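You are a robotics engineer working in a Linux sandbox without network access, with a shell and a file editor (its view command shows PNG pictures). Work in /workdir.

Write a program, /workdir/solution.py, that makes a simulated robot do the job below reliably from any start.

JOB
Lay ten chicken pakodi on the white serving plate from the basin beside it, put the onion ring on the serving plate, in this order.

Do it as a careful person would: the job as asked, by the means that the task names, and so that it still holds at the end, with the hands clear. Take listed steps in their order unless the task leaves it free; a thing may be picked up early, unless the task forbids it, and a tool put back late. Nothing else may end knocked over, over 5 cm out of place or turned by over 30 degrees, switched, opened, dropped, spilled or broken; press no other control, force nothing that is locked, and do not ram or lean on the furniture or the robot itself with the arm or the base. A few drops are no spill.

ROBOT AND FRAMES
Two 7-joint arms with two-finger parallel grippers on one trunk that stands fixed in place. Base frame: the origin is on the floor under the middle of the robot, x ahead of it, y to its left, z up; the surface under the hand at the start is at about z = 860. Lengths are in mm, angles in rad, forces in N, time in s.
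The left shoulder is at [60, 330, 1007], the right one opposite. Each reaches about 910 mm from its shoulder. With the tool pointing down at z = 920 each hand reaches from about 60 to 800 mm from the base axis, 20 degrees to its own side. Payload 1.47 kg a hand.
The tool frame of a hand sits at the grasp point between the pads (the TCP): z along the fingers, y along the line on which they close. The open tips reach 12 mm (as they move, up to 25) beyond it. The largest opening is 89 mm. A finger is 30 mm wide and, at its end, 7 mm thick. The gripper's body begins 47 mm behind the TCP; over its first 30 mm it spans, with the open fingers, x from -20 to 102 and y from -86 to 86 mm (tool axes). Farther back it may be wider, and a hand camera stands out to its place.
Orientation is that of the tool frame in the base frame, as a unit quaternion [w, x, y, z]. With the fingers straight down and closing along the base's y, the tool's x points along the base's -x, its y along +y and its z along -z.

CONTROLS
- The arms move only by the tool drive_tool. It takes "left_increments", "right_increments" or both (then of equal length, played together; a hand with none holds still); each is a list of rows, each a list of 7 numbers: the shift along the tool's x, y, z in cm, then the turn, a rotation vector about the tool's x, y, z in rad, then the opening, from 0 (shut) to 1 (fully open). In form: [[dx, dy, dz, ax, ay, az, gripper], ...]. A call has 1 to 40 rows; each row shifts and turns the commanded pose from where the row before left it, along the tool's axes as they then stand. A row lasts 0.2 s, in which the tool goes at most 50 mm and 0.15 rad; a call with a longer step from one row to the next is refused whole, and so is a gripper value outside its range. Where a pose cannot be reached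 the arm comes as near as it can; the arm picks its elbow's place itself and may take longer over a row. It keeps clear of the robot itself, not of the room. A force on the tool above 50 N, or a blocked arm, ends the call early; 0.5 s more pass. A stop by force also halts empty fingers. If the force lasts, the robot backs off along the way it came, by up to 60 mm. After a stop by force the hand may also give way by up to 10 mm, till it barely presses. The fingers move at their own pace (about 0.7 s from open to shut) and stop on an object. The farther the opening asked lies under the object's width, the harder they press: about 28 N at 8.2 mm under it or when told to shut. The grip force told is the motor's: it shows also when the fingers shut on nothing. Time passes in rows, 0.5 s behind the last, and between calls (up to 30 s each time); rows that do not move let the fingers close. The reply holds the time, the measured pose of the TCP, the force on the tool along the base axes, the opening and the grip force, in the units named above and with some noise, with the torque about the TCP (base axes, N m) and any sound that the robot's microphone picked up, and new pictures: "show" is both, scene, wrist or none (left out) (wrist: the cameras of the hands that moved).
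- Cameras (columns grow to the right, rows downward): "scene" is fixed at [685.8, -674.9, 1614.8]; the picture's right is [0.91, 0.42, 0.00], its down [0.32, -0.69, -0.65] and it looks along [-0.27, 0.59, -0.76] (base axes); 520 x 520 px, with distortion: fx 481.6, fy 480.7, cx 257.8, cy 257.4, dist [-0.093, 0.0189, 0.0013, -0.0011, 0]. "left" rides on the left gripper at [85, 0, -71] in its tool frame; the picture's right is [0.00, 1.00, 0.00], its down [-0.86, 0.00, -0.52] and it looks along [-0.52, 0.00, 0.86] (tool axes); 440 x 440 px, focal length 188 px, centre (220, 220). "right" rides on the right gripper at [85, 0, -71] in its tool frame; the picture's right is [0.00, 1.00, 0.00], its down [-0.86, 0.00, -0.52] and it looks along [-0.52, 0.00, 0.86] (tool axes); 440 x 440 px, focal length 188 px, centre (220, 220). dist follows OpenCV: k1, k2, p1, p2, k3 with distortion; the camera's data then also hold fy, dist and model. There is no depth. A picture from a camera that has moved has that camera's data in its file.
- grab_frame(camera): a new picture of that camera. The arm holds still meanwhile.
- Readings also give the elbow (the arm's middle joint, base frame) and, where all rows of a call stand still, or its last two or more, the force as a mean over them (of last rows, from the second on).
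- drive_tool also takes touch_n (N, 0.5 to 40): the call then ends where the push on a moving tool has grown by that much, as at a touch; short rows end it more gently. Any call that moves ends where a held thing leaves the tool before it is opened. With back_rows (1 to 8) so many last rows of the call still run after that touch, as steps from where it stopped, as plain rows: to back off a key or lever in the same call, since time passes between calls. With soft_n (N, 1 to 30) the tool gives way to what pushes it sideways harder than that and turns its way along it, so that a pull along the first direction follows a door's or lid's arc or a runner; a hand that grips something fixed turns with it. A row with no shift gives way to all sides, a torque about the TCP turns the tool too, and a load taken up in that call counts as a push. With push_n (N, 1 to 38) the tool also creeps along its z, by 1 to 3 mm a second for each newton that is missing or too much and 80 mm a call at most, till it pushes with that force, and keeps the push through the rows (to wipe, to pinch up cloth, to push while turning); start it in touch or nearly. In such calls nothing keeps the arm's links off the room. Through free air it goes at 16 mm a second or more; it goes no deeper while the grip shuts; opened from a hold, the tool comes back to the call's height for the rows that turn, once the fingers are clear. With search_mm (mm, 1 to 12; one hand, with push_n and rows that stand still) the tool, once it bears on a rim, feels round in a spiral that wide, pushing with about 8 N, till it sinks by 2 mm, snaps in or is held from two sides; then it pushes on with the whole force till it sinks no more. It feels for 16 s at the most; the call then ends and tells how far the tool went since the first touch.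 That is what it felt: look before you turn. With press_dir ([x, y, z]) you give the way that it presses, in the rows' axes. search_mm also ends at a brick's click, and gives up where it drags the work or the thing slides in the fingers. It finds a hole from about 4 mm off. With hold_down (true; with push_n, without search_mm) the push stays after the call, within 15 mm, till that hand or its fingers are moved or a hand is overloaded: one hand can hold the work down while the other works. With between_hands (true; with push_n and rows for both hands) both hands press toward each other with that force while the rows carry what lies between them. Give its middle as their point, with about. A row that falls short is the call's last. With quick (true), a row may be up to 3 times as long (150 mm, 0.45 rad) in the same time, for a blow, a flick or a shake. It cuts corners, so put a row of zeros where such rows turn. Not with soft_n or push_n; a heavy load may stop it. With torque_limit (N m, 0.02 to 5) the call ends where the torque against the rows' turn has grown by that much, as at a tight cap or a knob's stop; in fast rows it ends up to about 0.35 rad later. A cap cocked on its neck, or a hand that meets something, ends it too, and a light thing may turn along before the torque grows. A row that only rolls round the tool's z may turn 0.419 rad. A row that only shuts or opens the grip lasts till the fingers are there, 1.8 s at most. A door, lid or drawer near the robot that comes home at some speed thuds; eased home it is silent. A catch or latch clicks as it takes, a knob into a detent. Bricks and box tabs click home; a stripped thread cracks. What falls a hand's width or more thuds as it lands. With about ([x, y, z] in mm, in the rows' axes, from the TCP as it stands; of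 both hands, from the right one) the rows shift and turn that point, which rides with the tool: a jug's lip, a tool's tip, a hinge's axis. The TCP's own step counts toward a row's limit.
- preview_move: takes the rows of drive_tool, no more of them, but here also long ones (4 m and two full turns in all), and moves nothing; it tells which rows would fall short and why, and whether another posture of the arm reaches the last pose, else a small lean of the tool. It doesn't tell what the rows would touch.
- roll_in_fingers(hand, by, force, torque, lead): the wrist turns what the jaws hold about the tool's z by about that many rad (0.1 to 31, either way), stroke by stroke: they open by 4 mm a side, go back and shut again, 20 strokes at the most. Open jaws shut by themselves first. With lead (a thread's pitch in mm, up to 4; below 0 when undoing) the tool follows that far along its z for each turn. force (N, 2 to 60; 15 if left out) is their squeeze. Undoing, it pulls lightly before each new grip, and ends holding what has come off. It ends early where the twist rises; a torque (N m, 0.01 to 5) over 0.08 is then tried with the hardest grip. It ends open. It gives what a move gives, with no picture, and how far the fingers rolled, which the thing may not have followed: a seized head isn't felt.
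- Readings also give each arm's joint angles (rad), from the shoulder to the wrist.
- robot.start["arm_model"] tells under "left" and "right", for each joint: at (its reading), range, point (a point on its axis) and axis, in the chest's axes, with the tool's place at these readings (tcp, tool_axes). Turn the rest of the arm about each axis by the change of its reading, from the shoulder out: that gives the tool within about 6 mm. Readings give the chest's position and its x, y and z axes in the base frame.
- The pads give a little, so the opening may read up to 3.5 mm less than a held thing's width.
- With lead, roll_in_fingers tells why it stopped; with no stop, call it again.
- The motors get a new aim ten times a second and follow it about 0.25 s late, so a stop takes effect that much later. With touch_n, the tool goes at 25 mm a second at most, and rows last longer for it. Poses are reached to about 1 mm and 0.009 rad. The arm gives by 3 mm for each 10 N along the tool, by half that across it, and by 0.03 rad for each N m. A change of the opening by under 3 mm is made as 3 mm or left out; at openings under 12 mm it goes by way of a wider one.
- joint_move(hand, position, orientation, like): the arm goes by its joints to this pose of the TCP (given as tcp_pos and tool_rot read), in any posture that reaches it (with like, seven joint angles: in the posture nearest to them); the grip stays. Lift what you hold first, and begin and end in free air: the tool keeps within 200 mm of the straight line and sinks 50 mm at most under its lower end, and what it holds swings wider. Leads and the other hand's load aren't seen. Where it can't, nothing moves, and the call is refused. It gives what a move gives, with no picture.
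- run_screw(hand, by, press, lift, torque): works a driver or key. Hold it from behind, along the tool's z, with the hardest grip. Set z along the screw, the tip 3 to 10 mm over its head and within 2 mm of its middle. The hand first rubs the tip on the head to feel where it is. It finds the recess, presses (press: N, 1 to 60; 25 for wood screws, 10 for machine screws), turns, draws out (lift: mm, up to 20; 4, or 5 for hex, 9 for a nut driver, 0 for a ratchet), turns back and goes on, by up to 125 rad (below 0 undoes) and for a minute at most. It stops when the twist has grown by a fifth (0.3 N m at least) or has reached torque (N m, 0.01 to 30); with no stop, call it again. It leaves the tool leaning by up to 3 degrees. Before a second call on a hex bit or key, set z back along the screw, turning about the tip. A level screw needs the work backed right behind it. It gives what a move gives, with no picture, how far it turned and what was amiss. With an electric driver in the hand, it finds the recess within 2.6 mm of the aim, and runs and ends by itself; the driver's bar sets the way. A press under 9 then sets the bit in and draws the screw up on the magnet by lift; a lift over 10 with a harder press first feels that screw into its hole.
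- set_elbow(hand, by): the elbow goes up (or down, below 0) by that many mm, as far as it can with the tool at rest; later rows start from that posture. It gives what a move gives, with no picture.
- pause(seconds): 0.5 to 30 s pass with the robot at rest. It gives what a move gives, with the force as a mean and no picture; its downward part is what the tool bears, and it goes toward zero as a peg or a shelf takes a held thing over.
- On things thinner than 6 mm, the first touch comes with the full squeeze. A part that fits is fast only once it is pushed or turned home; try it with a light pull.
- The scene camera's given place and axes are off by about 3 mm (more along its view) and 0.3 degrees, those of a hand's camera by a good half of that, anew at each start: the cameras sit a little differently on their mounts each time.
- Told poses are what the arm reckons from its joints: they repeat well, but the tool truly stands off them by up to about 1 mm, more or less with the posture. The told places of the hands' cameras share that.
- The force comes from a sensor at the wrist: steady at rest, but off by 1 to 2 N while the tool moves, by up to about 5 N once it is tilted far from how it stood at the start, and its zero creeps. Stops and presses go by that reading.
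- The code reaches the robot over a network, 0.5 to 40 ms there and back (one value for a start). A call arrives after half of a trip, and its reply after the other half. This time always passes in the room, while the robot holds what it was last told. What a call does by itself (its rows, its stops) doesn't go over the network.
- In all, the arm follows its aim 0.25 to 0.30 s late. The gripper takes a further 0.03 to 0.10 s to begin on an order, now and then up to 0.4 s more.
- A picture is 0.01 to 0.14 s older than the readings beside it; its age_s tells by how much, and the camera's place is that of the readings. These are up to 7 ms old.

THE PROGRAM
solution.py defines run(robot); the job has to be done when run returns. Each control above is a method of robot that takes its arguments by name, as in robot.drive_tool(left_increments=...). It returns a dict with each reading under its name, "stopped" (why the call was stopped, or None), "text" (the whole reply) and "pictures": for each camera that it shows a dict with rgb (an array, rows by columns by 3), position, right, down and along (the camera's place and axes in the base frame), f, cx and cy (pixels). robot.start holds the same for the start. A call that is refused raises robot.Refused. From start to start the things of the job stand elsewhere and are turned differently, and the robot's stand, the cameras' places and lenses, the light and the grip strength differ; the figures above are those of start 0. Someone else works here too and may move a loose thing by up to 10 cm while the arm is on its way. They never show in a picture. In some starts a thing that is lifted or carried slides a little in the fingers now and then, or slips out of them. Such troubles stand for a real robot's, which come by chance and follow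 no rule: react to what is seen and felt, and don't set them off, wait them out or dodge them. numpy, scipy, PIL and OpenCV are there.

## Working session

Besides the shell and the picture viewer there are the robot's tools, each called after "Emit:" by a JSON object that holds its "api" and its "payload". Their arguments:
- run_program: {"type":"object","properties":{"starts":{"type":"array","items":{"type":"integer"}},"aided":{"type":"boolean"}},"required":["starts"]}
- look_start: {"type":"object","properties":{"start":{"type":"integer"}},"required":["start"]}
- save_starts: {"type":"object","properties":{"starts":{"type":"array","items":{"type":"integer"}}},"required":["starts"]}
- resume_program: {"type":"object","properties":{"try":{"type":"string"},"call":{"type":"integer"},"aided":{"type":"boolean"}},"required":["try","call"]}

Start 0 reads:
clock: 0.0
left_tcp_pos: [372.9, 119.1, 1146.8]
left_tool_rot: [0.0, 0.0, 1.0, 0.0]
left_force: [0.0, 0.0, 0.0]
left_wrist_torque: [0.0, 0.0, 0.0]
left_width: 88.9
left_gripper_force: 0.0
left_joint angles: [0.956, -0.321, -0.284, 1.834, -0.089, 1.616, -2.461]
left_elbow: [46.0, 374.9, 1300.9]
right_tcp_pos: [339.0, -196.2, 1162.7]
right_tool_rot: [0.0, 0.0, 1.0, 0.0]
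right_force: [0.0, 0.0, 0.0]
right_wrist_torque: [0.0, 0.0, 0.0]
right_width: 88.9
right_gripper_force: 0.1
right_joint angles: [1.208, -0.604, -0.469, 1.937, -0.264, 1.751, -2.377]
right_elbow: [36.9, -458.0, 1275.0]
chest position: [0.1, -0.1, 1007.0]
chest axes: [[1.0, -0.0002, 0.0], [0.0002, 1.0, 0.0], [0.0, 0.0, 1.0]]
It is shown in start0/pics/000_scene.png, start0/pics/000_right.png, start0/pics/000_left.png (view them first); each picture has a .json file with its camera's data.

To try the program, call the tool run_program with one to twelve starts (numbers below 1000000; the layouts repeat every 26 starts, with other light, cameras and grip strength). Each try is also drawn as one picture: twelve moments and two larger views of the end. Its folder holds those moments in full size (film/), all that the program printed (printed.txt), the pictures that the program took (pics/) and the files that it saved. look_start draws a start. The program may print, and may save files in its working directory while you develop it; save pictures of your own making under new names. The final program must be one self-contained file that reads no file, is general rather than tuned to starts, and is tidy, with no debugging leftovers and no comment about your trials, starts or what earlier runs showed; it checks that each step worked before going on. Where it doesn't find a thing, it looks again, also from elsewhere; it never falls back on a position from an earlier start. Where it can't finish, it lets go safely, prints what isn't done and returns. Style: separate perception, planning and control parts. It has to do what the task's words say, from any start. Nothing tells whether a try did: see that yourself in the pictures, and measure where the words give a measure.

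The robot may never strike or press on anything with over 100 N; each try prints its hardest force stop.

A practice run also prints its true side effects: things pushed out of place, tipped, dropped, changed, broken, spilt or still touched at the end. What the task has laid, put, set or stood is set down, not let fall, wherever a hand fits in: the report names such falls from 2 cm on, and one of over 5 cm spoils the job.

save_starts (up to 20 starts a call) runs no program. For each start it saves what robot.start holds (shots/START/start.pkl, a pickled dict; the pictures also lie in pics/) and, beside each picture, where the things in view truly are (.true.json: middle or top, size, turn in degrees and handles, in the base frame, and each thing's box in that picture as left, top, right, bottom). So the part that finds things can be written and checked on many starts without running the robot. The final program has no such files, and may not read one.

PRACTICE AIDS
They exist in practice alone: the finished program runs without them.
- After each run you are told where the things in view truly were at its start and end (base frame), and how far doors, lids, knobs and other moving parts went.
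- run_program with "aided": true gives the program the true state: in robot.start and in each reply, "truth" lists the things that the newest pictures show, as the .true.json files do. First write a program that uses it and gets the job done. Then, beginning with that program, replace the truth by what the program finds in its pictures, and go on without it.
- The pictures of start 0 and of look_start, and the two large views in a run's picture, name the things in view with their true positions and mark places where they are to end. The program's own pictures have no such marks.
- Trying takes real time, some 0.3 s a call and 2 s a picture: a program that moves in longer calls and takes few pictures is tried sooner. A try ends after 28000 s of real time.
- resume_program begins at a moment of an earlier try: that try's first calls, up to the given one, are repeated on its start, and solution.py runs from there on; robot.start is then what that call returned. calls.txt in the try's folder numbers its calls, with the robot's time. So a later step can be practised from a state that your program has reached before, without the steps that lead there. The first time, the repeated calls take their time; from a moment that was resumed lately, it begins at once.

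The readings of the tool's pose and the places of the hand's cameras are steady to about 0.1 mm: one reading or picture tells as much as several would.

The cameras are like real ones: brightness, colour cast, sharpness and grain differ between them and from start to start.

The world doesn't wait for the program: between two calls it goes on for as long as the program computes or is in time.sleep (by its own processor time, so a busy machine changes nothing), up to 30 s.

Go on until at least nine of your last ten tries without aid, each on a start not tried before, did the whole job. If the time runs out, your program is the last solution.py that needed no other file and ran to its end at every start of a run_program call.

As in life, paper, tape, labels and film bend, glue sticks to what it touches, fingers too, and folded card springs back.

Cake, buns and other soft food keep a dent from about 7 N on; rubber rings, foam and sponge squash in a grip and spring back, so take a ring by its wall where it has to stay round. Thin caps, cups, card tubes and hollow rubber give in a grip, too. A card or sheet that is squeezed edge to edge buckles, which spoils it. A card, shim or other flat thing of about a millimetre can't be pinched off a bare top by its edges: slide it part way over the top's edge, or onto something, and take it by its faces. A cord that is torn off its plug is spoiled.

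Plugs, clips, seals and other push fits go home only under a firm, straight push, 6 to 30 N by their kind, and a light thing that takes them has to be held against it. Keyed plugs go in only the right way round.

```bash
cd /workdir; ls -laR . | head -50; for f in start0/pics/*.json; do echo $f; cat $f; echo; done; nproc; free -g; python3 -c "import sys, numpy, scipy, cv2, PIL; print(sys.version, numpy.__version__, scipy.__version__, cv2.__version__)"; pip list 2>/dev/null
```

```text
.:
total 16
drwxr-xr-x  4 agent agent 4096 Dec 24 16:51 .
drwxr-xr-x 22 root  root  4096 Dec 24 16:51 ..
drwxr-xr-x  2 agent agent 4096 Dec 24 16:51 pics
drwxr-xr-x  3 agent agent 4096 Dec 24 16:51 start0

./pics:
total 8
drwxr-xr-x 2 agent agent 4096 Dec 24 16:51 .
drwxr-xr-x 4 agent agent 4096 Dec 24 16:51 ..

./start0:
total 12
drwxr-xr-x 3 agent agent 4096 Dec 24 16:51 .
drwxr-xr-x 4 agent agent 4096 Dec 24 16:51 ..
drwxr-xr-x 2 agent agent 4096 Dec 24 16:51 pics

./start0/pics:
total 940
drwxr-xr-x 2 agent agent   4096 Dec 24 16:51 .
drwxr-xr-x 3 agent agent   4096 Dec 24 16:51 ..
-rw-r--r-- 1 agent agent    188 Jan  1  1970 000_left.json
-rw-r--r-- 1 agent agent 242480 Jan  1  1970 000_left.png
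-rw-r--r-- 1 agent agent    195 Jan  1  1970 000_right.json
-rw-r--r-- 1 agent agent 256595 Jan  1  1970 000_right.png
-rw-r--r-- 1 agent agent    273 Jan  1  1970 000_scene.json
-rw-r--r-- 1 agent agent 434512 Jan  1  1970 000_scene.png
start0/pics/000_left.json
{"position": [288.3, 119.0, 1218.5], "right": [0.002, 1.0, 0.0011], "down": [0.855, -0.0023, 0.5188], "along": [0.5188, -0.0, -0.855], "f": 187.5, "cx": 220.0, "cy": 220.0, "age_s": 0.032}
start0/pics/000_right.json
{"position": [253.6, -196.3, 1233.7], "right": [0.0013, 1.0, 0.0003], "down": [0.8553, -0.0012, 0.5181], "along": [0.5181, -0.0005, -0.8553], "f": 187.5, "cx": 220.0, "cy": 220.0, "age_s": 0.031}
start0/pics/000_scene.json
{"position": [685.8, -674.9, 1614.8], "right": [0.9082, 0.4184, 0.0], "down": [0.3165, -0.687, -0.6541], "along": [-0.2737, 0.5941, -0.7564], "f": 481.6, "cx": 257.8, "cy": 257.4, "fy": 480.7, "dist": [-0.093, 0.0189, 0.0013, -0.0011, 0], "model": "radial", "age_s": 0.013}
2
               total        used        free      shared  buff/cache   available
Mem:               3           0           3           0           0           3
Swap:              0           0           0
3.13.15 (main, Aug  5 2026, 12:25:43) [GCC 15.3.0] 2.3.5 1.16.1 4.12.0
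```

View /workdir/start0/pics/000_scene.png

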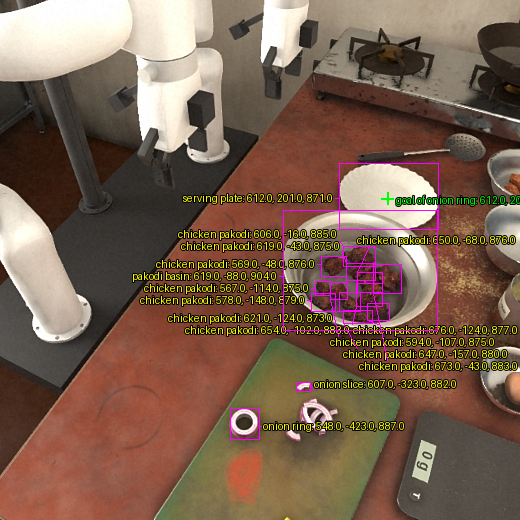

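View /workdir/start0/pics/000_right.png

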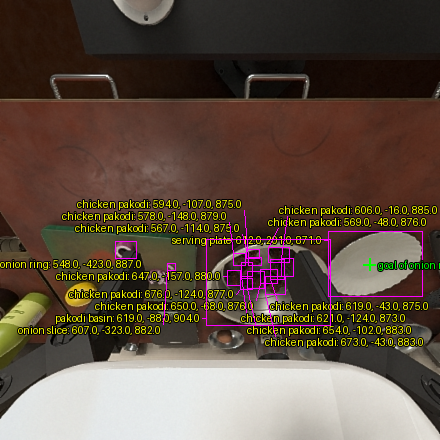

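View /workdir/start0/pics/000_left.png

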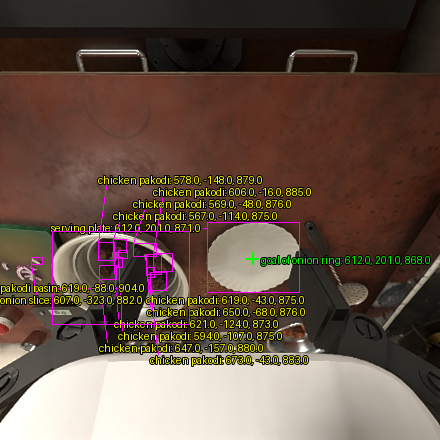

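Emit:
{"api": "save_starts", "payload": {"starts": [0,1,2,3,4,5,6,7,8,9,10,11,12,13,14,15,16,17,18,19]}}

```text
shots/0: start.pkl, pics/000_scene.true.json, pics/000_right.true.json, pics/000_left.true.json
shots/1: start.pkl, pics/000_scene.true.json, pics/000_right.true.json, pics/000_left.true.json
shots/2: start.pkl, pics/000_scene.true.json, pics/000_right.true.json, pics/000_left.true.json
shots/3: start.pkl, pics/000_scene.true.json, pics/000_right.true.json, pics/000_left.true.json
shots/4: start.pkl, pics/000_scene.true.json, pics/000_right.true.json, pics/000_left.true.json
shots/5: start.pkl, pics/000_scene.true.json, pics/000_right.true.json, pics/000_left.true.json
shots/6: start.pkl, pics/000_scene.true.json, pics/000_right.true.json, pics/000_left.true.json
shots/7: start.pkl, pics/000_scene.true.json, pics/000_right.true.json, pics/000_left.true.json
shots/8: start.pkl, pics/000_scene.true.json, pics/000_right.true.json, pics/000_left.true.json
shots/9: start.pkl, pics/000_scene.true.json, pics/000_right.true.json, pics/000_left.true.json
shots/10: start.pkl, pics/000_scene.true.json, pics/000_right.true.json, pics/000_left.true.json
shots/11: start.pkl, pics/000_scene.true.json, pics/000_right.true.json, pics/000_left.true.json
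shots/12: start.pkl, pics/000_scene.true.json, pics/000_right.true.json, pics/000_left.true.json
shots/13: start.pkl, pics/000_scene.true.json, pics/000_right.true.json, pics/000_left.true.json
shots/14: start.pkl, pics/000_scene.true.json, pics/000_right.true.json, pics/000_left.true.json
shots/15: start.pkl, pics/000_scene.true.json, pics/000_right.true.json, pics/000_left.true.json
shots/16: start.pkl, pics/000_scene.true.json, pics/000_right.true.json, pics/000_left.true.json
shots/17: start.pkl, pics/000_scene.true.json, pics/000_right.true.json, pics/000_left.true.json
shots/18: start.pkl, pics/000_scene.true.json, pics/000_right.true.json, pics/000_left.true.json
shots/19: start.pkl, pics/000_scene.true.json, pics/000_right.true.json, pics/000_left.true.json
```

```bash
cd /workdir; ls shots/0 shots/0/pics; cat shots/0/pics/000_scene.true.json; python3 -c "
import pickle
d=pickle.load(open('shots/0/start.pkl','rb'))
for k,v in d.items():
    if k=='pictures':
        for c,p in v.items(): print(c,{a:(b if a!='rgb' else b.shape) for a,b in p.items()})
    else: print(k,':',v)
"
```

```text
shots/0:
pics
start.pkl

shots/0/pics:
000_left.json
000_left.png
000_left.true.json
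000_right.json
000_right.png
000_right.true.json
000_scene.json
000_scene.png
000_scene.true.json
{"time_s": 0.0, "things": [{"name": "serving plate", "centre": [612.0, 201.0, 871.0], "size": [224.0, 224.0, 22.0], "yaw": -84.0, "tilt": 0, "foot_top_z": [860.0, 882.0], "box": [339, 163, 438, 229]}, {"name": "chicken pakodi", "centre": [676.0, -124.0, 877.0], "size": [46.0, 32.0, 30.0], "yaw": 43.0, "tilt": 16, "foot_top_z": [856.0, 899.0], "box": [367, 303, 389, 320]}, {"name": "chicken pakodi", "centre": [619.0, -43.0, 875.0], "size": [58.0, 41.0, 31.0], "yaw": -157.0, "tilt": 41, "foot_top_z": [847.0, 903.0], "box": [346, 263, 375, 280]}, {"name": "chicken pakodi", "centre": [567.0, -114.0, 875.0], "size": [36.0, 26.0, 26.0], "yaw": -50.0, "tilt": 8, "foot_top_z": [859.0, 891.0], "box": [315, 281, 330, 295]}, {"name": "chicken pakodi", "centre": [650.0, -68.0, 876.0], "size": [52.0, 41.0, 32.0], "yaw": 155.0, "tilt": 24, "foot_top_z": [849.0, 903.0], "box": [357, 272, 382, 292]}, {"name": "chicken pakodi", "centre": [569.0, -48.0, 876.0], "size": [63.0, 42.0, 38.0], "yaw": -117.0, "tilt": 47, "foot_top_z": [843.0, 908.0], "box": [321, 256, 346, 276]}, {"name": "chicken pakodi", "centre": [621.0, -124.0, 873.0], "size": [42.0, 33.0, 27.0], "yaw": -9.0, "tilt": 34, "foot_top_z": [847.0, 899.0], "box": [339, 292, 360, 311]}, {"name": "chicken pakodi", "centre": [606.0, -16.0, 885.0], "size": [68.0, 43.0, 39.0], "yaw": -156.0, "tilt": 95, "foot_top_z": [858.0, 912.0], "box": [343, 246, 375, 266]}, {"name": "chicken pakodi", "centre": [578.0, -148.0, 879.0], "size": [46.0, 36.0, 31.0], "yaw": 1.0, "tilt": 144, "foot_top_z": [852.0, 905.0], "box": [311, 293, 335, 311]}, {"name": "chicken pakodi", "centre": [654.0, -102.0, 883.0], "size": [58.0, 36.0, 34.0], "yaw": 55.0, "tilt":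 47, "foot_top_z": [847.0, 920.0], "box": [356, 283, 382, 306]}, {"name": "chicken pakodi", "centre": [594.0, -107.0, 875.0], "size": [36.0, 27.0, 24.0], "yaw": 61.0, "tilt": 61, "foot_top_z": [857.0, 894.0], "box": [330, 282, 347, 299]}, {"name": "chicken pakodi", "centre": [647.0, -157.0, 880.0], "size": [52.0, 34.0, 29.0], "yaw": 21.0, "tilt": 143, "foot_top_z": [855.0, 904.0], "box": [343, 310, 372, 323]}, {"name": "chicken pakodi", "centre": [673.0, -43.0, 883.0], "size": [63.0, 41.0, 37.0], "yaw": 135.0, "tilt": 170, "foot_top_z": [860.0, 907.0], "box": [373, 264, 401, 293]}, {"name": "onion ring", "centre": [548.0, -423.0, 887.0], "size": [45.0, 43.0, 15.0], "yaw": -93.0, "tilt": 0, "foot_top_z": [880.0, 895.0], "box": [230, 408, 259, 439]}, {"name": "pakodi basin", "centre": [619.0, -88.0, 904.0], "size": [280.0, 280.0, 88.0], "yaw": -88.0, "tilt": 0, "foot_top_z": [860.0, 948.0], "box": [283, 210, 437, 330]}, {"name": "onion slice", "centre": [607.0, -323.0, 882.0], "size": [25.0, 11.0, 4.0], "yaw": -137.0, "tilt": 0, "foot_top_z": [880.0, 884.0], "box": [296, 382, 310, 391]}]}stopped : None
text : clock: 0.0
left_tcp_pos: [372.9, 119.1, 1146.8]
left_tool_rot: [0.0, 0.0, 1.0, 0.0]
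left_force: [0.0, 0.0, 0.0]
left_wrist_torque: [0.0, 0.0, 0.0]
left_width: 88.9
left_gripper_force: 0.0
left_joint angles: [0.956, -0.321, -0.284, 1.834, -0.089, 1.616, -2.461]
left_elbow: [46.0, 374.9, 1300.9]
right_tcp_pos: [339.0, -196.2, 1162.7]
right_tool_rot: [0.0, 0.0, 1.0, 0.0]
right_force: [0.0, 0.0, 0.0]
right_wrist_torque: [0.0, 0.0, 0.0]
right_width: 88.9
right_gripper_force: 0.1
right_joint angles: [1.208, -0.604, -0.469, 1.937, -0.264, 1.751, -2.377]
right_elbow: [36.9, -458.0, 1275.0]
chest position: [0.1, -0.1, 1007.0]
chest axes: [[1.0, -0.0002, 0.0], [0.0002, 1.0, 0.0], [0.0, 0.0, 1.0]]
clock : 0.0
left_tcp_pos : [372.9, 119.1, 1146.8]
left_tool_rot : [0.0, 0.0, 1.0, 0.0]
left_force : [0.0, 0.0, 0.0]
left_wrist_torque : [0.0, 0.0, 0.0]
left_width : 88.9
left_gripper_force : 0.0
left_joint angles : [0.956, -0.321, -0.284, 1.834, -0.089, 1.616, -2.461]
left_elbow : [46.0, 374.9, 1300.9]
right_tcp_pos : [339.0, -196.2, 1162.7]
right_tool_rot : [0.0, 0.0, 1.0, 0.0]
right_force : [0.0, 0.0, 0.0]
right_wrist_torque : [0.0, 0.0, 0.0]
right_width : 88.9
right_gripper_force : 0.1
right_joint angles : [1.208, -0.604, -0.469, 1.937, -0.264, 1.751, -2.377]
right_elbow : [36.9, -458.0, 1275.0]
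chest position : [0.1, -0.1, 1007.0]
chest axes : [[1.0, -0.0002, 0.0], [0.0002, 1.0, 0.0], [0.0, 0.0, 1.0]]
scene {'position': array([ 685.8, -674.9, 1614.8]), 'right': array([0.9082, 0.4184, 0.    ]), 'down': array([ 0.3165, -0.687 , -0.6541]), 'along': array([-0.2737,  0.5941, -0.7564]), 'f': 481.6, 'cx': 257.8, 'cy': 257.4, 'fy': 480.7, 'dist': array([-0.093 ,  0.0189,  0.0013, -0.0011,  0.    ]), 'model': 'radial', 'age_s': 0.013, 'rgb': (520, 520, 3)}
right {'position': array([ 253.6, -196.3, 1233.7]), 'right': array([1.3e-03, 1.0e+00, 3.0e-04]), 'down': array([ 0.8553, -0.0012,  0.5181]), 'along': array([ 5.181e-01, -5.000e-04, -8.553e-01]), 'f': 187.5, 'cx': 220.0, 'cy': 220.0, 'age_s': 0.031, 'rgb': (440, 440, 3)}
left {'position': array([ 288.3,  119. , 1218.5]), 'right': array([0.002 , 1.    , 0.0011]), 'down': array([ 0.855 , -0.0023,  0.5188]), 'along': array([ 0.5188, -0.    , -0.855 ]), 'f': 187.5, 'cx': 220.0, 'cy': 220.0, 'age_s': 0.032, 'rgb': (440, 440, 3)}
arm_model : {'left': {'at': [0.95661, -0.32079, -0.28536, 1.83364, -0.08901, 1.61635, -2.46109], 'range': [[-3.05433, 3.05433], [-2.02458, 2.05949], [-3.05433, 3.05433], [-0.05236, 3.15905], [-3.05433, 3.05433], [-1.65806, 3.10669], [-3.05433, 3.05433]], 'point': [[60.0, 330.0, 0.0], [60.0, 330.0, 0.0], [6.8, 405.5, 278.1], [46.4, 374.9, 293.9], [313.8, 167.1, 386.7], [313.8, 167.1, 386.7], [372.9, 119.2, 289.7]], 'axis': [[0.0, 0.0, -1.0], [0.8172, 0.5763, 0.0], [0.1817, -0.2576, -0.949], [0.6302, 0.7713, -0.0887], [-0.7761, 0.6289, -0.0456], [0.6296, 0.7769, 0.0002], [-0.0001, -0.0001, 1.0]], 'slides': [False, False, False, False, False, False, False], 'tcp': [372.9, 119.3, 139.9], 'tool_axes': [[-1.0, 0.0004, -0.0001], [0.0004, 1.0, 0.0001], [0.0001, 0.0001, -1.0]]}, 'right': {'at': [1.20724, -0.60423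, -0.4688, 1.93697, -0.26389, 1.75126, -2.37714], 'range': [[-3.05433, 3.05433], [-2.02458, 2.05949], [-3.05433, 3.05433], [-0.05236, 3.15905], [-3.05433, 3.05433], [-1.65806, 3.10669], [-3.05433, 3.05433]], 'point': [[60.0, -330.0, 0.0], [60.0, -330.0, 0.0], [0.8, -485.6, 241.1], [36.7, -458.0, 267.7], [284.3, -248.7, 402.5], [284.3, -248.7, 402.5], [339.1, -196.1, 305.4]], 'axis': [[0.0, 0.0, 1.0], [-0.9347, 0.3556, 0.0], [-0.202, -0.531, 0.8229], [-0.7016, 0.6647, 0.2567], [0.7104, 0.6808, 0.1785], [-0.692, 0.7219, 0.0001], [-0.0007, -0.0005, -1.0]], 'slides': [False, False, False, False, False, False, False], 'tcp': [339.0, -196.2, 155.6], 'tool_axes': [[-1.0, 0.0003, 0.0007], [0.0003, 1.0, -0.0005], [-0.0007, -0.0005, -1.0]]}}
```

Emit:
{"api": "save_starts", "payload": {"starts": [20,21,22,23,24,25]}}

```text
shots/20: start.pkl, pics/000_scene.true.json, pics/000_right.true.json, pics/000_left.true.json
shots/21: start.pkl, pics/000_scene.true.json, pics/000_right.true.json, pics/000_left.true.json
shots/22: start.pkl, pics/000_scene.true.json, pics/000_right.true.json, pics/000_left.true.json
shots/23: start.pkl, pics/000_scene.true.json, pics/000_right.true.json, pics/000_left.true.json
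shots/24: start.pkl, pics/000_scene.true.json, pics/000_right.true.json, pics/000_left.true.json
shots/25: start.pkl, pics/000_scene.true.json, pics/000_right.true.json, pics/000_left.true.json
```

```bash
cd /workdir; mkdir -p dev; cat > dev/mont.py <<'E'
import pickle, numpy as np, cv2, json
ims=[]
for s in range(26):
    d=pickle.load(open(f'shots/{s}/start.pkl','rb'))
    im=d['pictures']['scene']['rgb'].copy()
    cv2.putText(im,str(s),(5,30),0,1,(255,255,0),2)
    ims.append(im)
    t=json.load(open(f'shots/{s}/pics/000_scene.true.json'))['things']
    p=d['pictures']['scene']
    print(s,'cam',p['position'],np.round(p['along'],2),p['f'], 'L',d['left_tcp_pos'],'R',d['right_tcp_pos'], 'chest', d['chest position'])
    print('    n',sum(x['name']=='chicken pakodi' for x in t),[(x['name'],x['centre'],x['size'],x['yaw']) for x in t if x['name']!='chicken pakodi'])
for k in range(3):
    sub=ims[9*k:9*k+9]
    while len(sub)<9: sub.append(np.zeros_like(ims[0]))
    m=np.vstack([np.hstack(sub[i*3:i*3+3]) for i in range(3)])
    cv2.imwrite(f'dev/m{k}.png',m[...,::-1])
E
python3 dev/mont.py
```

```text
0 cam [ 685.8 -674.9 1614.8] [-0.27  0.59 -0.76] 481.6 L [372.9, 119.1, 1146.8] R [339.0, -196.2, 1162.7] chest [0.1, -0.1, 1007.0]
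    n 12 [('serving plate', [612.0, 201.0, 871.0], [224.0, 224.0, 22.0], -84.0), ('onion ring', [548.0, -423.0, 887.0], [45.0, 43.0, 15.0], -93.0), ('pakodi basin', [619.0, -88.0, 904.0], [280.0, 280.0, 88.0], -88.0), ('onion slice', [607.0, -323.0, 882.0], [25.0, 11.0, 4.0], -137.0)]
1 cam [ 896.4 -717.6 1482. ] [-0.49  0.65 -0.58] 447.5 L [381.5, 88.1, 1171.5] R [344.9, -185.0, 1118.8] chest [0.1, 0.1, 1007.0]
    n 12 [('serving plate', [670.0, 200.0, 871.0], [224.0, 224.0, 22.0], -90.0), ('onion ring', [514.0, -416.0, 887.0], [45.0, 43.0, 15.0], -87.0), ('onion slice', [562.0, -311.0, 882.0], [25.0, 11.0, 4.0], -131.0), ('onion slice', [586.0, -342.0, 882.0], [46.0, 15.0, 4.0], -91.0)]
2 cam [ 685.8  608.4 1707.9] [-0.22 -0.59 -0.78] 458.1 L [408.1, 218.8, 1151.5] R [364.3, -143.8, 1105.6] chest [-0.0, 0.0, 1007.0]
    n 12 [('serving plate', [620.0, 300.0, 871.0], [224.0, 224.0, 22.0], -90.0), ('onion ring', [445.0, -315.0, 887.0], [45.0, 43.0, 15.0], -94.0), ('onion slice', [506.0, -217.0, 882.0], [25.0, 11.0, 4.0], -138.0), ('onion slice', [526.0, -251.0, 882.0], [46.0, 15.0, 4.0], -99.0)]
3 cam [ 892.2  536.6 1672.4] [-0.45 -0.52 -0.73] 524.9 L [413.0, 208.9, 1167.0] R [362.4, -149.0, 1185.3] chest [-0.0, 0.0, 1007.1]
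    n 12 [('serving plate', [620.0, 300.0, 871.0], [224.0, 224.0, 22.0], -90.0), ('onion ring', [517.0, -366.0, 887.0], [45.0, 43.0, 15.0], -73.0), ('onion slice', [539.0, -252.0, 882.0], [25.0, 11.0, 4.0], -117.0), ('onion slice', [570.0, -277.0, 882.0], [46.0, 15.0, 4.0], -78.0)]
4 cam [ 831.2 -493.5 1734.8] [-0.46  0.4  -0.79] 404.7 L [362.2, 149.1, 1195.8] R [327.9, -214.5, 1174.5] chest [-0.0, 0.2, 1006.9]
    n 12 [('serving plate', [620.0, 200.0, 871.0], [224.0, 224.0, 22.0], -90.0), ('onion ring', [415.0, -450.0, 887.0], [45.0, 43.0, 15.0], -85.0), ('onion slice', [459.0, -343.0, 882.0], [25.0, 11.0, 4.0], -129.0), ('onion slice', [485.0, -374.0, 882.0], [46.0, 15.0, 4.0], -89.0)]
5 cam [ 810.3 -486.1 1687.5] [-0.42  0.52 -0.74] 421.7 L [326.6, 216.4, 1191.8] R [382.5, -86.2, 1191.0] chest [0.1, -0.0, 1007.1]
    n 12 [('serving plate', [630.0, 404.0, 871.0], [224.0, 224.0, 22.0], -88.0), ('onion ring', [483.0, -247.0, 887.0], [45.0, 43.0, 15.0], -95.0), ('onion slice', [545.0, -150.0, 882.0], [25.0, 11.0, 4.0], -139.0), ('onion slice', [565.0, -184.0, 882.0], [46.0, 15.0, 4.0], -99.0)]
6 cam [ 710.4 -527.9 1654.2] [-0.26  0.61 -0.75] 473.2 L [296.0, 256.6, 1207.5] R [381.0, -90.1, 1191.6] chest [-0.0, 0.1, 1007.0]
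    n 12 [('serving plate', [670.0, 400.0, 871.0], [224.0, 224.0, 22.0], -90.0), ('onion ring', [602.0, -245.0, 887.0], [45.0, 43.0, 15.0], -83.0), ('onion slice', [642.0, -136.0, 882.0], [25.0, 11.0, 4.0], -126.0), ('onion slice', [669.0, -166.0, 882.0], [46.0, 15.0, 4.0], -87.0)]
7 cam [ 808.7  648.4 1527.3] [-0.41 -0.68 -0.61] 511.4 L [351.0, 173.6, 1122.1] R [354.6, -166.5, 1174.9] chest [0.0, 0.1, 1007.0]
    n 12 [('serving plate', [593.0, 252.0, 871.0], [224.0, 224.0, 22.0], -85.0), ('onion ring', [429.0, -391.0, 887.0], [45.0, 43.0, 15.0], -98.0), ('onion slice', [496.0, -296.0, 882.0], [25.0, 11.0, 4.0], -142.0), ('onion slice', [514.0, -332.0, 882.0], [46.0, 15.0, 4.0], -102.0)]
8 cam [ 830.  -908.5 1781.4] [-0.33  0.68 -0.65] 631.9 L [338.5, 197.4, 1135.5] R [374.9, -113.8, 1172.9] chest [-0.1, 0.2, 1007.0]
    n 12 [('serving plate', [627.0, 301.0, 871.0], [224.0, 224.0, 22.0], -91.0), ('onion ring', [511.0, -318.0, 887.0], [45.0, 43.0, 15.0], -89.0), ('onion slice', [563.0, -215.0, 882.0], [25.0, 11.0, 4.0], -133.0), ('onion slice', [586.0, -247.0, 882.0], [46.0, 15.0, 4.0], -93.0)]
9 cam [ 767.4 -366.9 1773.1] [-0.34  0.37 -0.86] 419.5 L [347.5, 180.3, 1123.5] R [379.2, -98.9, 1202.8] chest [0.1, -0.0, 1006.9]Traceback (most recent call last):
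  File "/workdir/dev/mont.py", line 11, in <module>
    print('    n',sum(x['name']=='chicken pakodi' for x in t),[(x['name'],x['centre'],x['size'],x['yaw']) for x in t if x['name']!='chicken pakodi'])
                                                                                      ~^^^^^^^^
KeyError: 'size'
```

View /workdir/dev/m0.png

```text
The path /workdir/dev/m0.png does not exist. Please provide a valid path.
```

```bash
cd /workdir; sed -i "s/(x\['name'\],x\['centre'\],x\['size'\],x\['yaw'\])/(x['name'][:8],x.get('centre'))/" dev/mont.py; python3 dev/mont.py | tail -n 36; python3 -c "
import json
t=json.load(open('shots/9/pics/000_scene.true.json'))['things']
print([x for x in t if x['name']!='chicken pakodi'])"
```

```text
8 cam [ 830.  -908.5 1781.4] [-0.33  0.68 -0.65] 631.9 L [338.5, 197.4, 1135.5] R [374.9, -113.8, 1172.9] chest [-0.1, 0.2, 1007.0]
    n 12 [('serving ', [627.0, 301.0, 871.0]), ('onion ri', [511.0, -318.0, 887.0]), ('onion sl', [563.0, -215.0, 882.0]), ('onion sl', [586.0, -247.0, 882.0])]
9 cam [ 767.4 -366.9 1773.1] [-0.34  0.37 -0.86] 419.5 L [347.5, 180.3, 1123.5] R [379.2, -98.9, 1202.8] chest [0.1, -0.0, 1006.9]
    n 12 [('serving ', [620.0, 350.0, 871.0]), ('onion ri', [549.0, -292.0, 887.0]), ('pakodi b', [549.0, 76.0, 904.0]), ('middle t', [428.0, 70.0, 743.0])]
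10 cam [ 816.7 -692.9 1596.1] [-0.39  0.6  -0.7 ] 437.0 L [360.6, 155.1, 1119.1] R [340.4, -193.5, 1146.5] chest [-0.1, -0.1, 1007.0]
    n 12 [('serving ', [686.0, 204.0, 871.0]), ('onion ri', [502.0, -422.0, 887.0]), ('onion sl', [585.0, -341.0, 882.0]), ('onion sl', [596.0, -380.0, 882.0])]
11 cam [ 925.9  593.6 1517.4] [-0.5  -0.63 -0.6 ] 553.2 L [356.1, 162.3, 1121.1] R [350.5, -174.1, 1194.4] chest [0.0, -0.0, 1007.0]
    n 12 [('serving ', [620.0, 250.0, 871.0]), ('onion ri', [502.0, -348.0, 887.0]), ('onion sl', [571.0, -255.0, 882.0]), ('onion sl', [588.0, -291.0, 882.0])]
12 cam [ 561.6  784.5 1698.4] [-0.03 -0.65 -0.76] 436.7 L [358.5, 292.7, 1127.1] R [381.5, -87.3, 1152.0] chest [-0.2, 0.1, 1006.8]
    n 12 [('serving ', [644.0, 411.0, 871.0]), ('onion ri', [533.0, -254.0, 887.0]), ('onion sl', [583.0, -150.0, 882.0]), ('onion sl', [607.0, -182.0, 882.0])]
13 cam [ 890.8 -399.7 1743.3] [-0.46  0.38 -0.8 ] 409.2 L [377.4, 268.0, 1142.7] R [382.6, -82.5, 1109.7] chest [0.1, 0.1, 1006.7]
    n 12 [('serving ', [620.0, 350.0, 871.0]), ('onion ri', [522.0, -316.0, 887.0]), ('onion sl', [550.0, -203.0, 882.0]), ('onion sl', [580.0, -230.0, 882.0])]
14 cam [ 910.9  386.9 1796.3] [-0.48 -0.32 -0.82] 493.1 L [326.3, 215.7, 1202.3] R [384.7, -70.4, 1115.5] chest [0.0, 0.2, 1007.3]
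    n 12 [('serving ', [620.0, 350.0, 871.0]), ('onion ri', [456.0, -272.0, 887.0]), ('onion sl', [536.0, -188.0, 882.0]), ('onion sl', [549.0, -226.0, 882.0])]
15 cam [ 863.7  370.2 1735.3] [-0.44 -0.38 -0.81] 538.3 L [372.2, 122.0, 1171.6] R [355.5, -164.6, 1143.8] chest [-0.0, 0.2, 1006.8]
    n 12 [('serving ', [620.0, 250.0, 871.0]), ('onion ri', [481.0, -345.0, 887.0]), ('onion sl', [570.0, -271.0, 882.0]), ('onion sl', [578.0, -310.0, 882.0])]
16 cam [ 764.4  723.4 1536.6] [-0.32 -0.71 -0.63] 499.3 L [351.3, 172.8, 1103.0] R [378.7, -98.3, 1137.3] chest [-0.0, 0.2, 1007.1]
    n 12 [('serving ', [620.0, 300.0, 871.0]), ('onion ri', [513.0, -323.0, 887.0]), ('onion sl', [567.0, -221.0, 882.0]), ('pakodi b', [619.0, 14.0, 904.0])]
17 cam [ 879.1  471.9 1737.7] [-0.42 -0.46 -0.78] 489.8 L [364.5, 143.3, 1135.7] R [374.2, -117.1, 1109.7] chest [-0.1, 0.0, 1007.0]
    n 12 [('serving ', [661.0, 294.0, 871.0]), ('onion ri', [519.0, -336.0, 887.0]), ('onion sl', [563.0, -228.0, 882.0]), ('pakodi b', [603.0, 8.0, 904.0])]
18 cam [ 786.3 -619.1 1608.1] [-0.41  0.58 -0.7 ] 436.2 L [353.7, 168.0, 1149.3] R [365.7, -139.1, 1195.5] chest [-0.1, 0.0, 1006.9]
    n 12 [('serving ', [620.0, 300.0, 871.0]), ('onion ri', [479.0, -340.0, 887.0]), ('pakodi b', [571.0, 30.0, 904.0]), ('onion sl', [554.0, -251.0, 882.0])]
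19 cam [ 403.1  862.4 1572.8] [ 0.16 -0.74 -0.65] 480.6 L [364.3, 285.9, 1119.6] R [385.1, -70.9, 1156.0] chest [0.1, 0.1, 1007.0]
    n 12 [('serving ', [619.0, 392.0, 871.0]), ('onion ri', [487.0, -233.0, 887.0]), ('onion sl', [540.0, -130.0, 882.0]), ('onion sl', [563.0, -163.0, 882.0])]
20 cam [ 646.1 -505.1 1730.7] [-0.2   0.56 -0.8 ] 486.2 L [338.3, 197.1, 1134.3] R [383.3, -79.3, 1165.1] chest [-0.1, 0.0, 1007.0]
    n 12 [('serving ', [689.0, 406.0, 871.0]), ('onion ri', [539.0, -242.0, 887.0]), ('onion sl', [611.0, -151.0, 882.0]), ('onion sl', [627.0, -188.0, 882.0])]
21 cam [ 520.4  727.  1726.5] [-0.01 -0.61 -0.79] 441.2 L [380.7, 262.4, 1123.2] R [390.5, -32.1, 1195.5] chest [0.0, 0.0, 1006.9]
    n 12 [('serving ', [620.0, 400.0, 871.0]), ('onion ri', [499.0, -231.0, 887.0]), ('onion sl', [561.0, -133.0, 882.0]), ('pakodi b', [640.0, 120.0, 904.0])]
22 cam [ 654.3 -506.7 1784.8] [-0.26  0.48 -0.84] 449.2 L [358.2, 157.7, 1122.8] R [374.8, -113.5, 1106.4] chest [0.1, 0.0, 1007.0]
    n 12 [('serving ', [636.0, 330.0, 871.0]), ('onion ri', [463.0, -334.0, 887.0]), ('onion sl', [535.0, -243.0, 882.0]), ('onion sl', [551.0, -280.0, 882.0])]
23 cam [ 631.9  547.4 1747.7] [-0.17 -0.53 -0.83] 445.7 L [332.4, 206.6, 1174.0] R [362.7, -148.0, 1185.7] chest [-0.1, -0.2, 1007.1]
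    n 12 [('serving ', [620.0, 300.0, 871.0]), ('onion ri', [508.0, -315.0, 887.0]), ('onion sl', [593.0, -237.0, 882.0]), ('onion sl', [603.0, -276.0, 882.0])]
24 cam [ 940.3  648.1 1677.7] [-0.44 -0.54 -0.72] 503.2 L [310.5, 239.1, 1193.4] R [379.9, -95.1, 1189.7] chest [0.1, 0.0, 1007.0]
    n 12 [('serving ', [670.0, 400.0, 871.0]), ('onion ri', [556.0, -251.0, 887.0]), ('onion sl', [593.0, -142.0, 882.0]), ('onion sl', [621.0, -171.0, 882.0])]
25 cam [ 689.4  787.4 2082.4] [-0.14 -0.54 -0.83] 581.4 L [347.9, 181.2, 1132.1] R [456.6, -74.4, 1139.7] chest [0.0, 0.1, 1007.1]
    n 12 [('serving ', [634.0, 351.0, 871.0]), ('onion ri', [480.0, -304.0, 887.0]), ('onion sl', [505.0, -191.0, 882.0]), ('onion sl', [550.0, -207.0, 886.0])]
[{'name': 'serving plate', 'centre': [620.0, 350.0, 871.0], 'size': [224.0, 224.0, 22.0], 'yaw': -90.0, 'tilt': 0, 'foot_top_z': [860.0, 882.0], 'box': [361, 190, 447, 261]}, {'name': 'onion ring', 'centre': [549.0, -292.0, 887.0], 'size': [45.0, 43.0, 15.0], 'yaw': -98.0, 'tilt': 0, 'foot_top_z': [880.0, 895.0], 'box': [195, 377, 217, 399]}, {'name': 'pakodi basin', 'centre': [549.0, 76.0, 904.0], 'size': [280.0, 280.0, 88.0], 'yaw': -88.0, 'tilt': 0, 'foot_top_z': [860.0, 948.0], 'box': [260, 212, 383, 320]}, {'name': 'middle table drawer', 'centre': [428.0, 70.0, 743.0], 'handles': [[204.0, 70.0, 770.0]], 'moves': 'slides', 'axis': [-1.0, 0.0, 0.0], 'now': 0.0, 'shut_open': [0.0, 330.0]}]
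```

View /workdir/dev/m0.png

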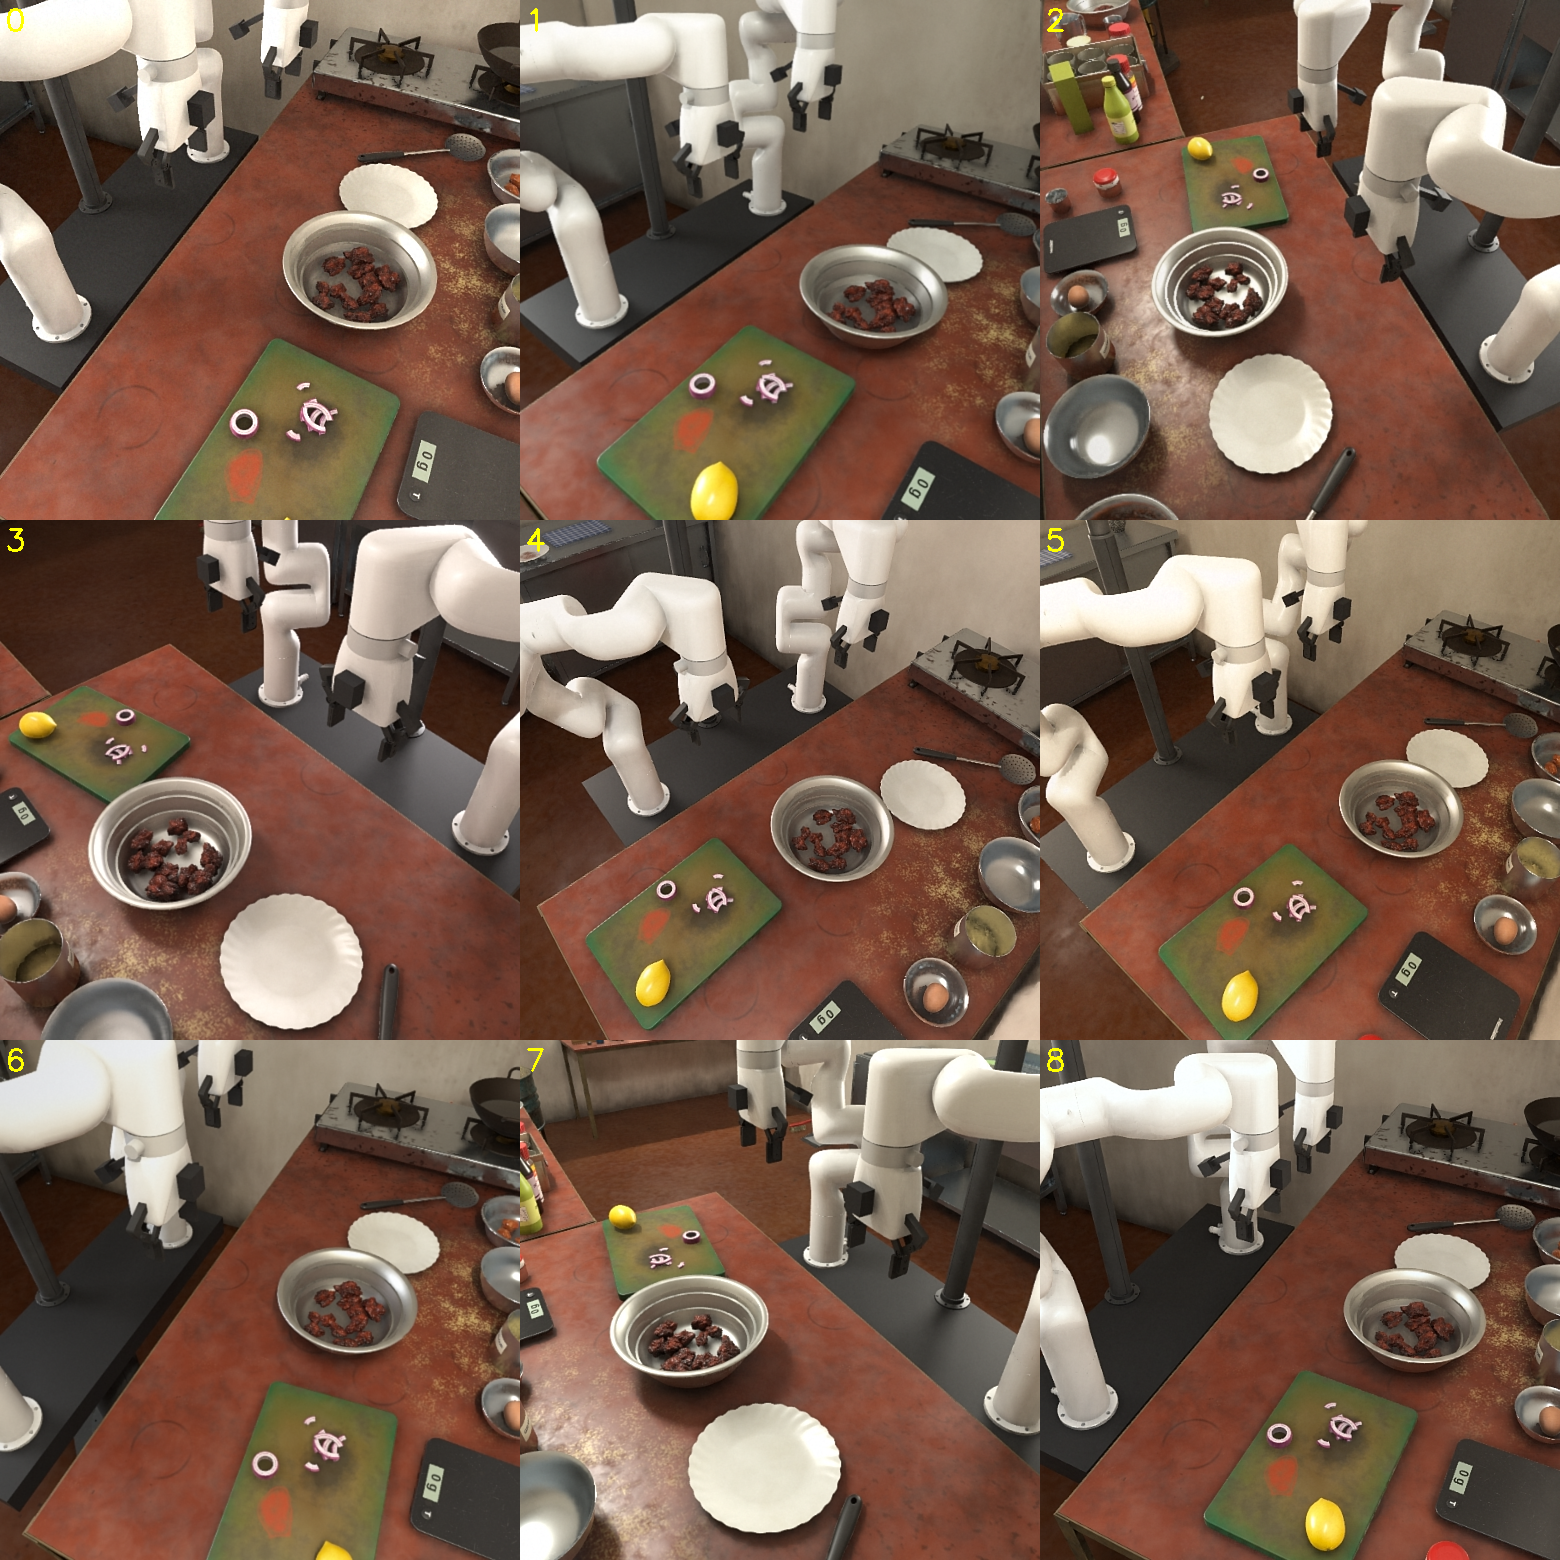

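```bash
cd /workdir; cat > dev/t1.py <<'E'
import pickle, numpy as np, cv2, json
for s in range(26):
    T={}
    things=[]
    for c in ('scene','left','right'):
        t=json.load(open(f'shots/{s}/pics/000_{c}.true.json'))['things']
        for x in t:
            if not any(x['name']==y['name'] and x.get('centre')==y.get('centre') for y in things): things.append(x)
    P=[x for x in things if x['name']=='chicken pakodi']
    B=[x for x in things if x['name']=='pakodi basin']
    print(s,[(x['name'],x['centre'][:2],x.get('yaw')) for x in things if x['name'] not in('chicken pakodi','onion slice')])
    if s in (0,9,16,17,18,21):
        for p in sorted(P,key=lambda p:p['size']):
            print('     ',p['size'],np.array(p['centre'])-[B[0]['centre'][0],B[0]['centre'][1],860],p['yaw'],p['tilt'])
E
python3 dev/t1.py
```

```text
0 [('serving plate', [612.0, 201.0], -84.0), ('onion ring', [548.0, -423.0], -93.0), ('pakodi basin', [619.0, -88.0], -88.0)]
      [36.0, 26.0, 26.0] [-52. -26.  15.] -50.0 8
      [36.0, 27.0, 24.0] [-25. -19.  15.] 61.0 61
      [42.0, 33.0, 27.0] [  2. -36.  13.] -9.0 34
      [46.0, 32.0, 30.0] [ 57. -36.  17.] 43.0 16
      [46.0, 36.0, 31.0] [-41. -60.  19.] 1.0 144
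      [52.0, 34.0, 29.0] [ 28. -69.  20.] 21.0 143
      [52.0, 41.0, 32.0] [31. 20. 16.] 155.0 24
      [58.0, 36.0, 34.0] [ 35. -14.  23.] 55.0 47
      [58.0, 41.0, 31.0] [ 0. 45. 15.] -157.0 41
      [63.0, 41.0, 37.0] [54. 45. 23.] 135.0 170
      [63.0, 42.0, 38.0] [-50.  40.  16.] -117.0 47
      [68.0, 43.0, 39.0] [-13.  72.  25.] -156.0 95
1 [('serving plate', [670.0, 200.0], -90.0), ('onion ring', [514.0, -416.0], -87.0)]
2 [('serving plate', [620.0, 300.0], -90.0), ('onion ring', [445.0, -315.0], -94.0)]
3 [('serving plate', [620.0, 300.0], -90.0), ('onion ring', [517.0, -366.0], -73.0)]
4 [('serving plate', [620.0, 200.0], -90.0), ('onion ring', [415.0, -450.0], -85.0)]
5 [('serving plate', [630.0, 404.0], -88.0), ('onion ring', [483.0, -247.0], -95.0)]
6 [('serving plate', [670.0, 400.0], -90.0), ('onion ring', [602.0, -245.0], -83.0)]
7 [('serving plate', [593.0, 252.0], -85.0), ('onion ring', [429.0, -391.0], -98.0)]
8 [('serving plate', [627.0, 301.0], -91.0), ('onion ring', [511.0, -318.0], -89.0)]
9 [('serving plate', [620.0, 350.0], -90.0), ('onion ring', [549.0, -292.0], -98.0), ('pakodi basin', [549.0, 76.0], -88.0), ('middle table drawer', [428.0, 70.0], None)]
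      [36.0, 26.0, 26.0] [-51. -27.  15.] -50.0 8
      [36.0, 27.0, 24.0] [-25. -19.  15.] 61.0 61
      [42.0, 33.0, 27.0] [  2. -36.  13.] -8.0 34
      [46.0, 32.0, 30.0] [ 57. -36.  17.] 43.0 16
      [46.0, 36.0, 31.0] [-41. -61.  19.] 1.0 144
      [52.0, 34.0, 29.0] [ 28. -69.  20.] 21.0 143
      [52.0, 41.0, 32.0] [31. 19. 16.] 156.0 24
      [58.0, 36.0, 34.0] [ 35. -15.  23.] 55.0 47
      [58.0, 41.0, 31.0] [ 0. 45. 15.] -157.0 41
      [63.0, 41.0, 37.0] [53. 45. 23.] 135.0 170
      [63.0, 42.0, 38.0] [-50.  39.  16.] -117.0 47
      [68.0, 43.0, 39.0] [-13.  72.  25.] -156.0 95
10 [('serving plate', [686.0, 204.0], -86.0), ('onion ring', [502.0, -422.0], -108.0)]
11 [('serving plate', [620.0, 250.0], -90.0), ('onion ring', [502.0, -348.0], -100.0)]
12 [('serving plate', [644.0, 411.0], -83.0), ('onion ring', [533.0, -254.0], -88.0)]
13 [('serving plate', [620.0, 350.0], -90.0), ('onion ring', [522.0, -316.0], -76.0)]
14 [('serving plate', [620.0, 350.0], -90.0), ('onion ring', [456.0, -272.0], -106.0)]
15 [('serving plate', [620.0, 250.0], -90.0), ('onion ring', [481.0, -345.0], -113.0)]
16 [('serving plate', [620.0, 300.0], -90.0), ('onion ring', [513.0, -323.0], -91.0), ('pakodi basin', [619.0, 14.0], -93.0)]
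      [36.0, 26.0, 26.0] [-54. -22.  15.] -54.0 8
      [36.0, 27.0, 24.0] [-27. -17.  15.] 56.0 61
      [42.0, 33.0, 27.0] [ -1. -36.  13.] -13.0 34
      [46.0, 32.0, 30.0] [ 53. -40.  17.] 38.0 16
      [46.0, 36.0, 31.0] [-46. -57.  19.] -4.0 144
      [52.0, 34.0, 29.0] [ 22. -71.  20.] 16.0 143
      [52.0, 41.0, 32.0] [32. 17. 16.] 151.0 24
      [58.0, 36.0, 34.0] [ 33. -17.  23.] 51.0 47
      [58.0, 41.0, 31.0] [ 3. 45. 15.] -161.0 41
      [63.0, 41.0, 37.0] [57. 40. 23.] 130.0 170
      [63.0, 42.0, 38.0] [-47.  44.  16.] -122.0 47
      [68.0, 43.0, 39.0] [-7. 73. 25.] -161.0 95
17 [('serving plate', [661.0, 294.0], -87.0), ('onion ring', [519.0, -336.0], -85.0), ('pakodi basin', [603.0, 8.0], -92.0)]
      [36.0, 26.0, 26.0] [-53. -23.  15.] -54.0 8
      [36.0, 27.0, 24.0] [-26. -17.  15.] 57.0 61
      [42.0, 33.0, 27.0] [  0. -36.  13.] -13.0 34
      [46.0, 32.0, 30.0] [ 54. -40.  17.] 39.0 16
      [46.0, 36.0, 31.0] [-45. -57.  19.] -3.0 144
      [52.0, 34.0, 29.0] [ 23. -71.  20.] 17.0 143
      [52.0, 41.0, 32.0] [33. 17. 16.] 151.0 24
      [58.0, 36.0, 34.0] [ 34. -17.  23.] 51.0 47
      [58.0, 41.0, 31.0] [ 3. 45. 15.] -161.0 41
      [63.0, 41.0, 37.0] [57. 41. 23.] 131.0 170
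      [63.0, 42.0, 38.0] [-47.  43.  16.] -121.0 47
      [68.0, 43.0, 39.0] [-8. 73. 25.] -160.0 95
18 [('serving plate', [620.0, 300.0], -90.0), ('onion ring', [479.0, -340.0], -103.0), ('pakodi basin', [571.0, 30.0], -90.0)]
      [36.0, 26.0, 26.0] [-53. -25.  15.] -52.0 8
      [36.0, 27.0, 24.0] [-26. -18.  15.] 59.0 61
      [42.0, 33.0, 27.0] [  0. -36.  13.] -11.0 34
      [46.0, 32.0, 30.0] [ 55. -38.  17.] 41.0 16
      [46.0, 36.0, 31.0] [-43. -59.  19.] -1.0 144
      [52.0, 34.0, 29.0] [ 25. -70.  20.] 19.0 143
      [52.0, 41.0, 32.0] [31. 18. 16.] 154.0 24
      [58.0, 36.0, 34.0] [ 34. -16.  23.] 53.0 47
      [58.0, 41.0, 31.0] [ 1. 45. 15.] -159.0 41
      [63.0, 41.0, 37.0] [54. 42. 23.] 133.0 170
      [63.0, 42.0, 38.0] [-49.  41.  16.] -119.0 47
      [68.0, 43.0, 39.0] [-11.  72.  25.] -158.0 95
19 [('serving plate', [619.0, 392.0], -92.0), ('onion ring', [487.0, -233.0], -90.0)]
20 [('serving plate', [689.0, 406.0], -85.0), ('onion ring', [539.0, -242.0], -101.0)]
21 [('serving plate', [620.0, 400.0], -90.0), ('onion ring', [499.0, -231.0], -95.0), ('pakodi basin', [640.0, 120.0], -88.0)]
      [36.0, 26.0, 26.0] [-52. -27.  15.] -50.0 8
      [36.0, 27.0, 24.0] [-25. -19.  15.] 61.0 61
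      [42.0, 33.0, 27.0] [  1. -37.  13.] -9.0 34
      [46.0, 32.0, 30.0] [ 56. -37.  17.] 43.0 16
      [46.0, 36.0, 31.0] [-41. -61.  19.] 0.0 144
      [52.0, 34.0, 29.0] [ 27. -70.  20.] 21.0 143
      [52.0, 41.0, 32.0] [31. 19. 16.] 155.0 24
      [58.0, 36.0, 34.0] [ 34. -15.  23.] 55.0 47
      [58.0, 41.0, 31.0] [ 0. 45. 15.] -157.0 41
      [63.0, 41.0, 37.0] [53. 44. 23.] 134.0 170
      [63.0, 42.0, 38.0] [-50.  39.  16.] -117.0 47
      [68.0, 43.0, 39.0] [-13.  71.  25.] -157.0 95
22 [('serving plate', [636.0, 330.0], -64.0), ('onion ring', [463.0, -334.0], -101.0)]
23 [('serving plate', [620.0, 300.0], -90.0), ('onion ring', [508.0, -315.0], -110.0)]
24 [('serving plate', [670.0, 400.0], -90.0), ('onion ring', [556.0, -251.0], -81.0)]
25 [('serving plate', [634.0, 351.0], -87.0), ('onion ring', [480.0, -304.0], -75.0)]
```

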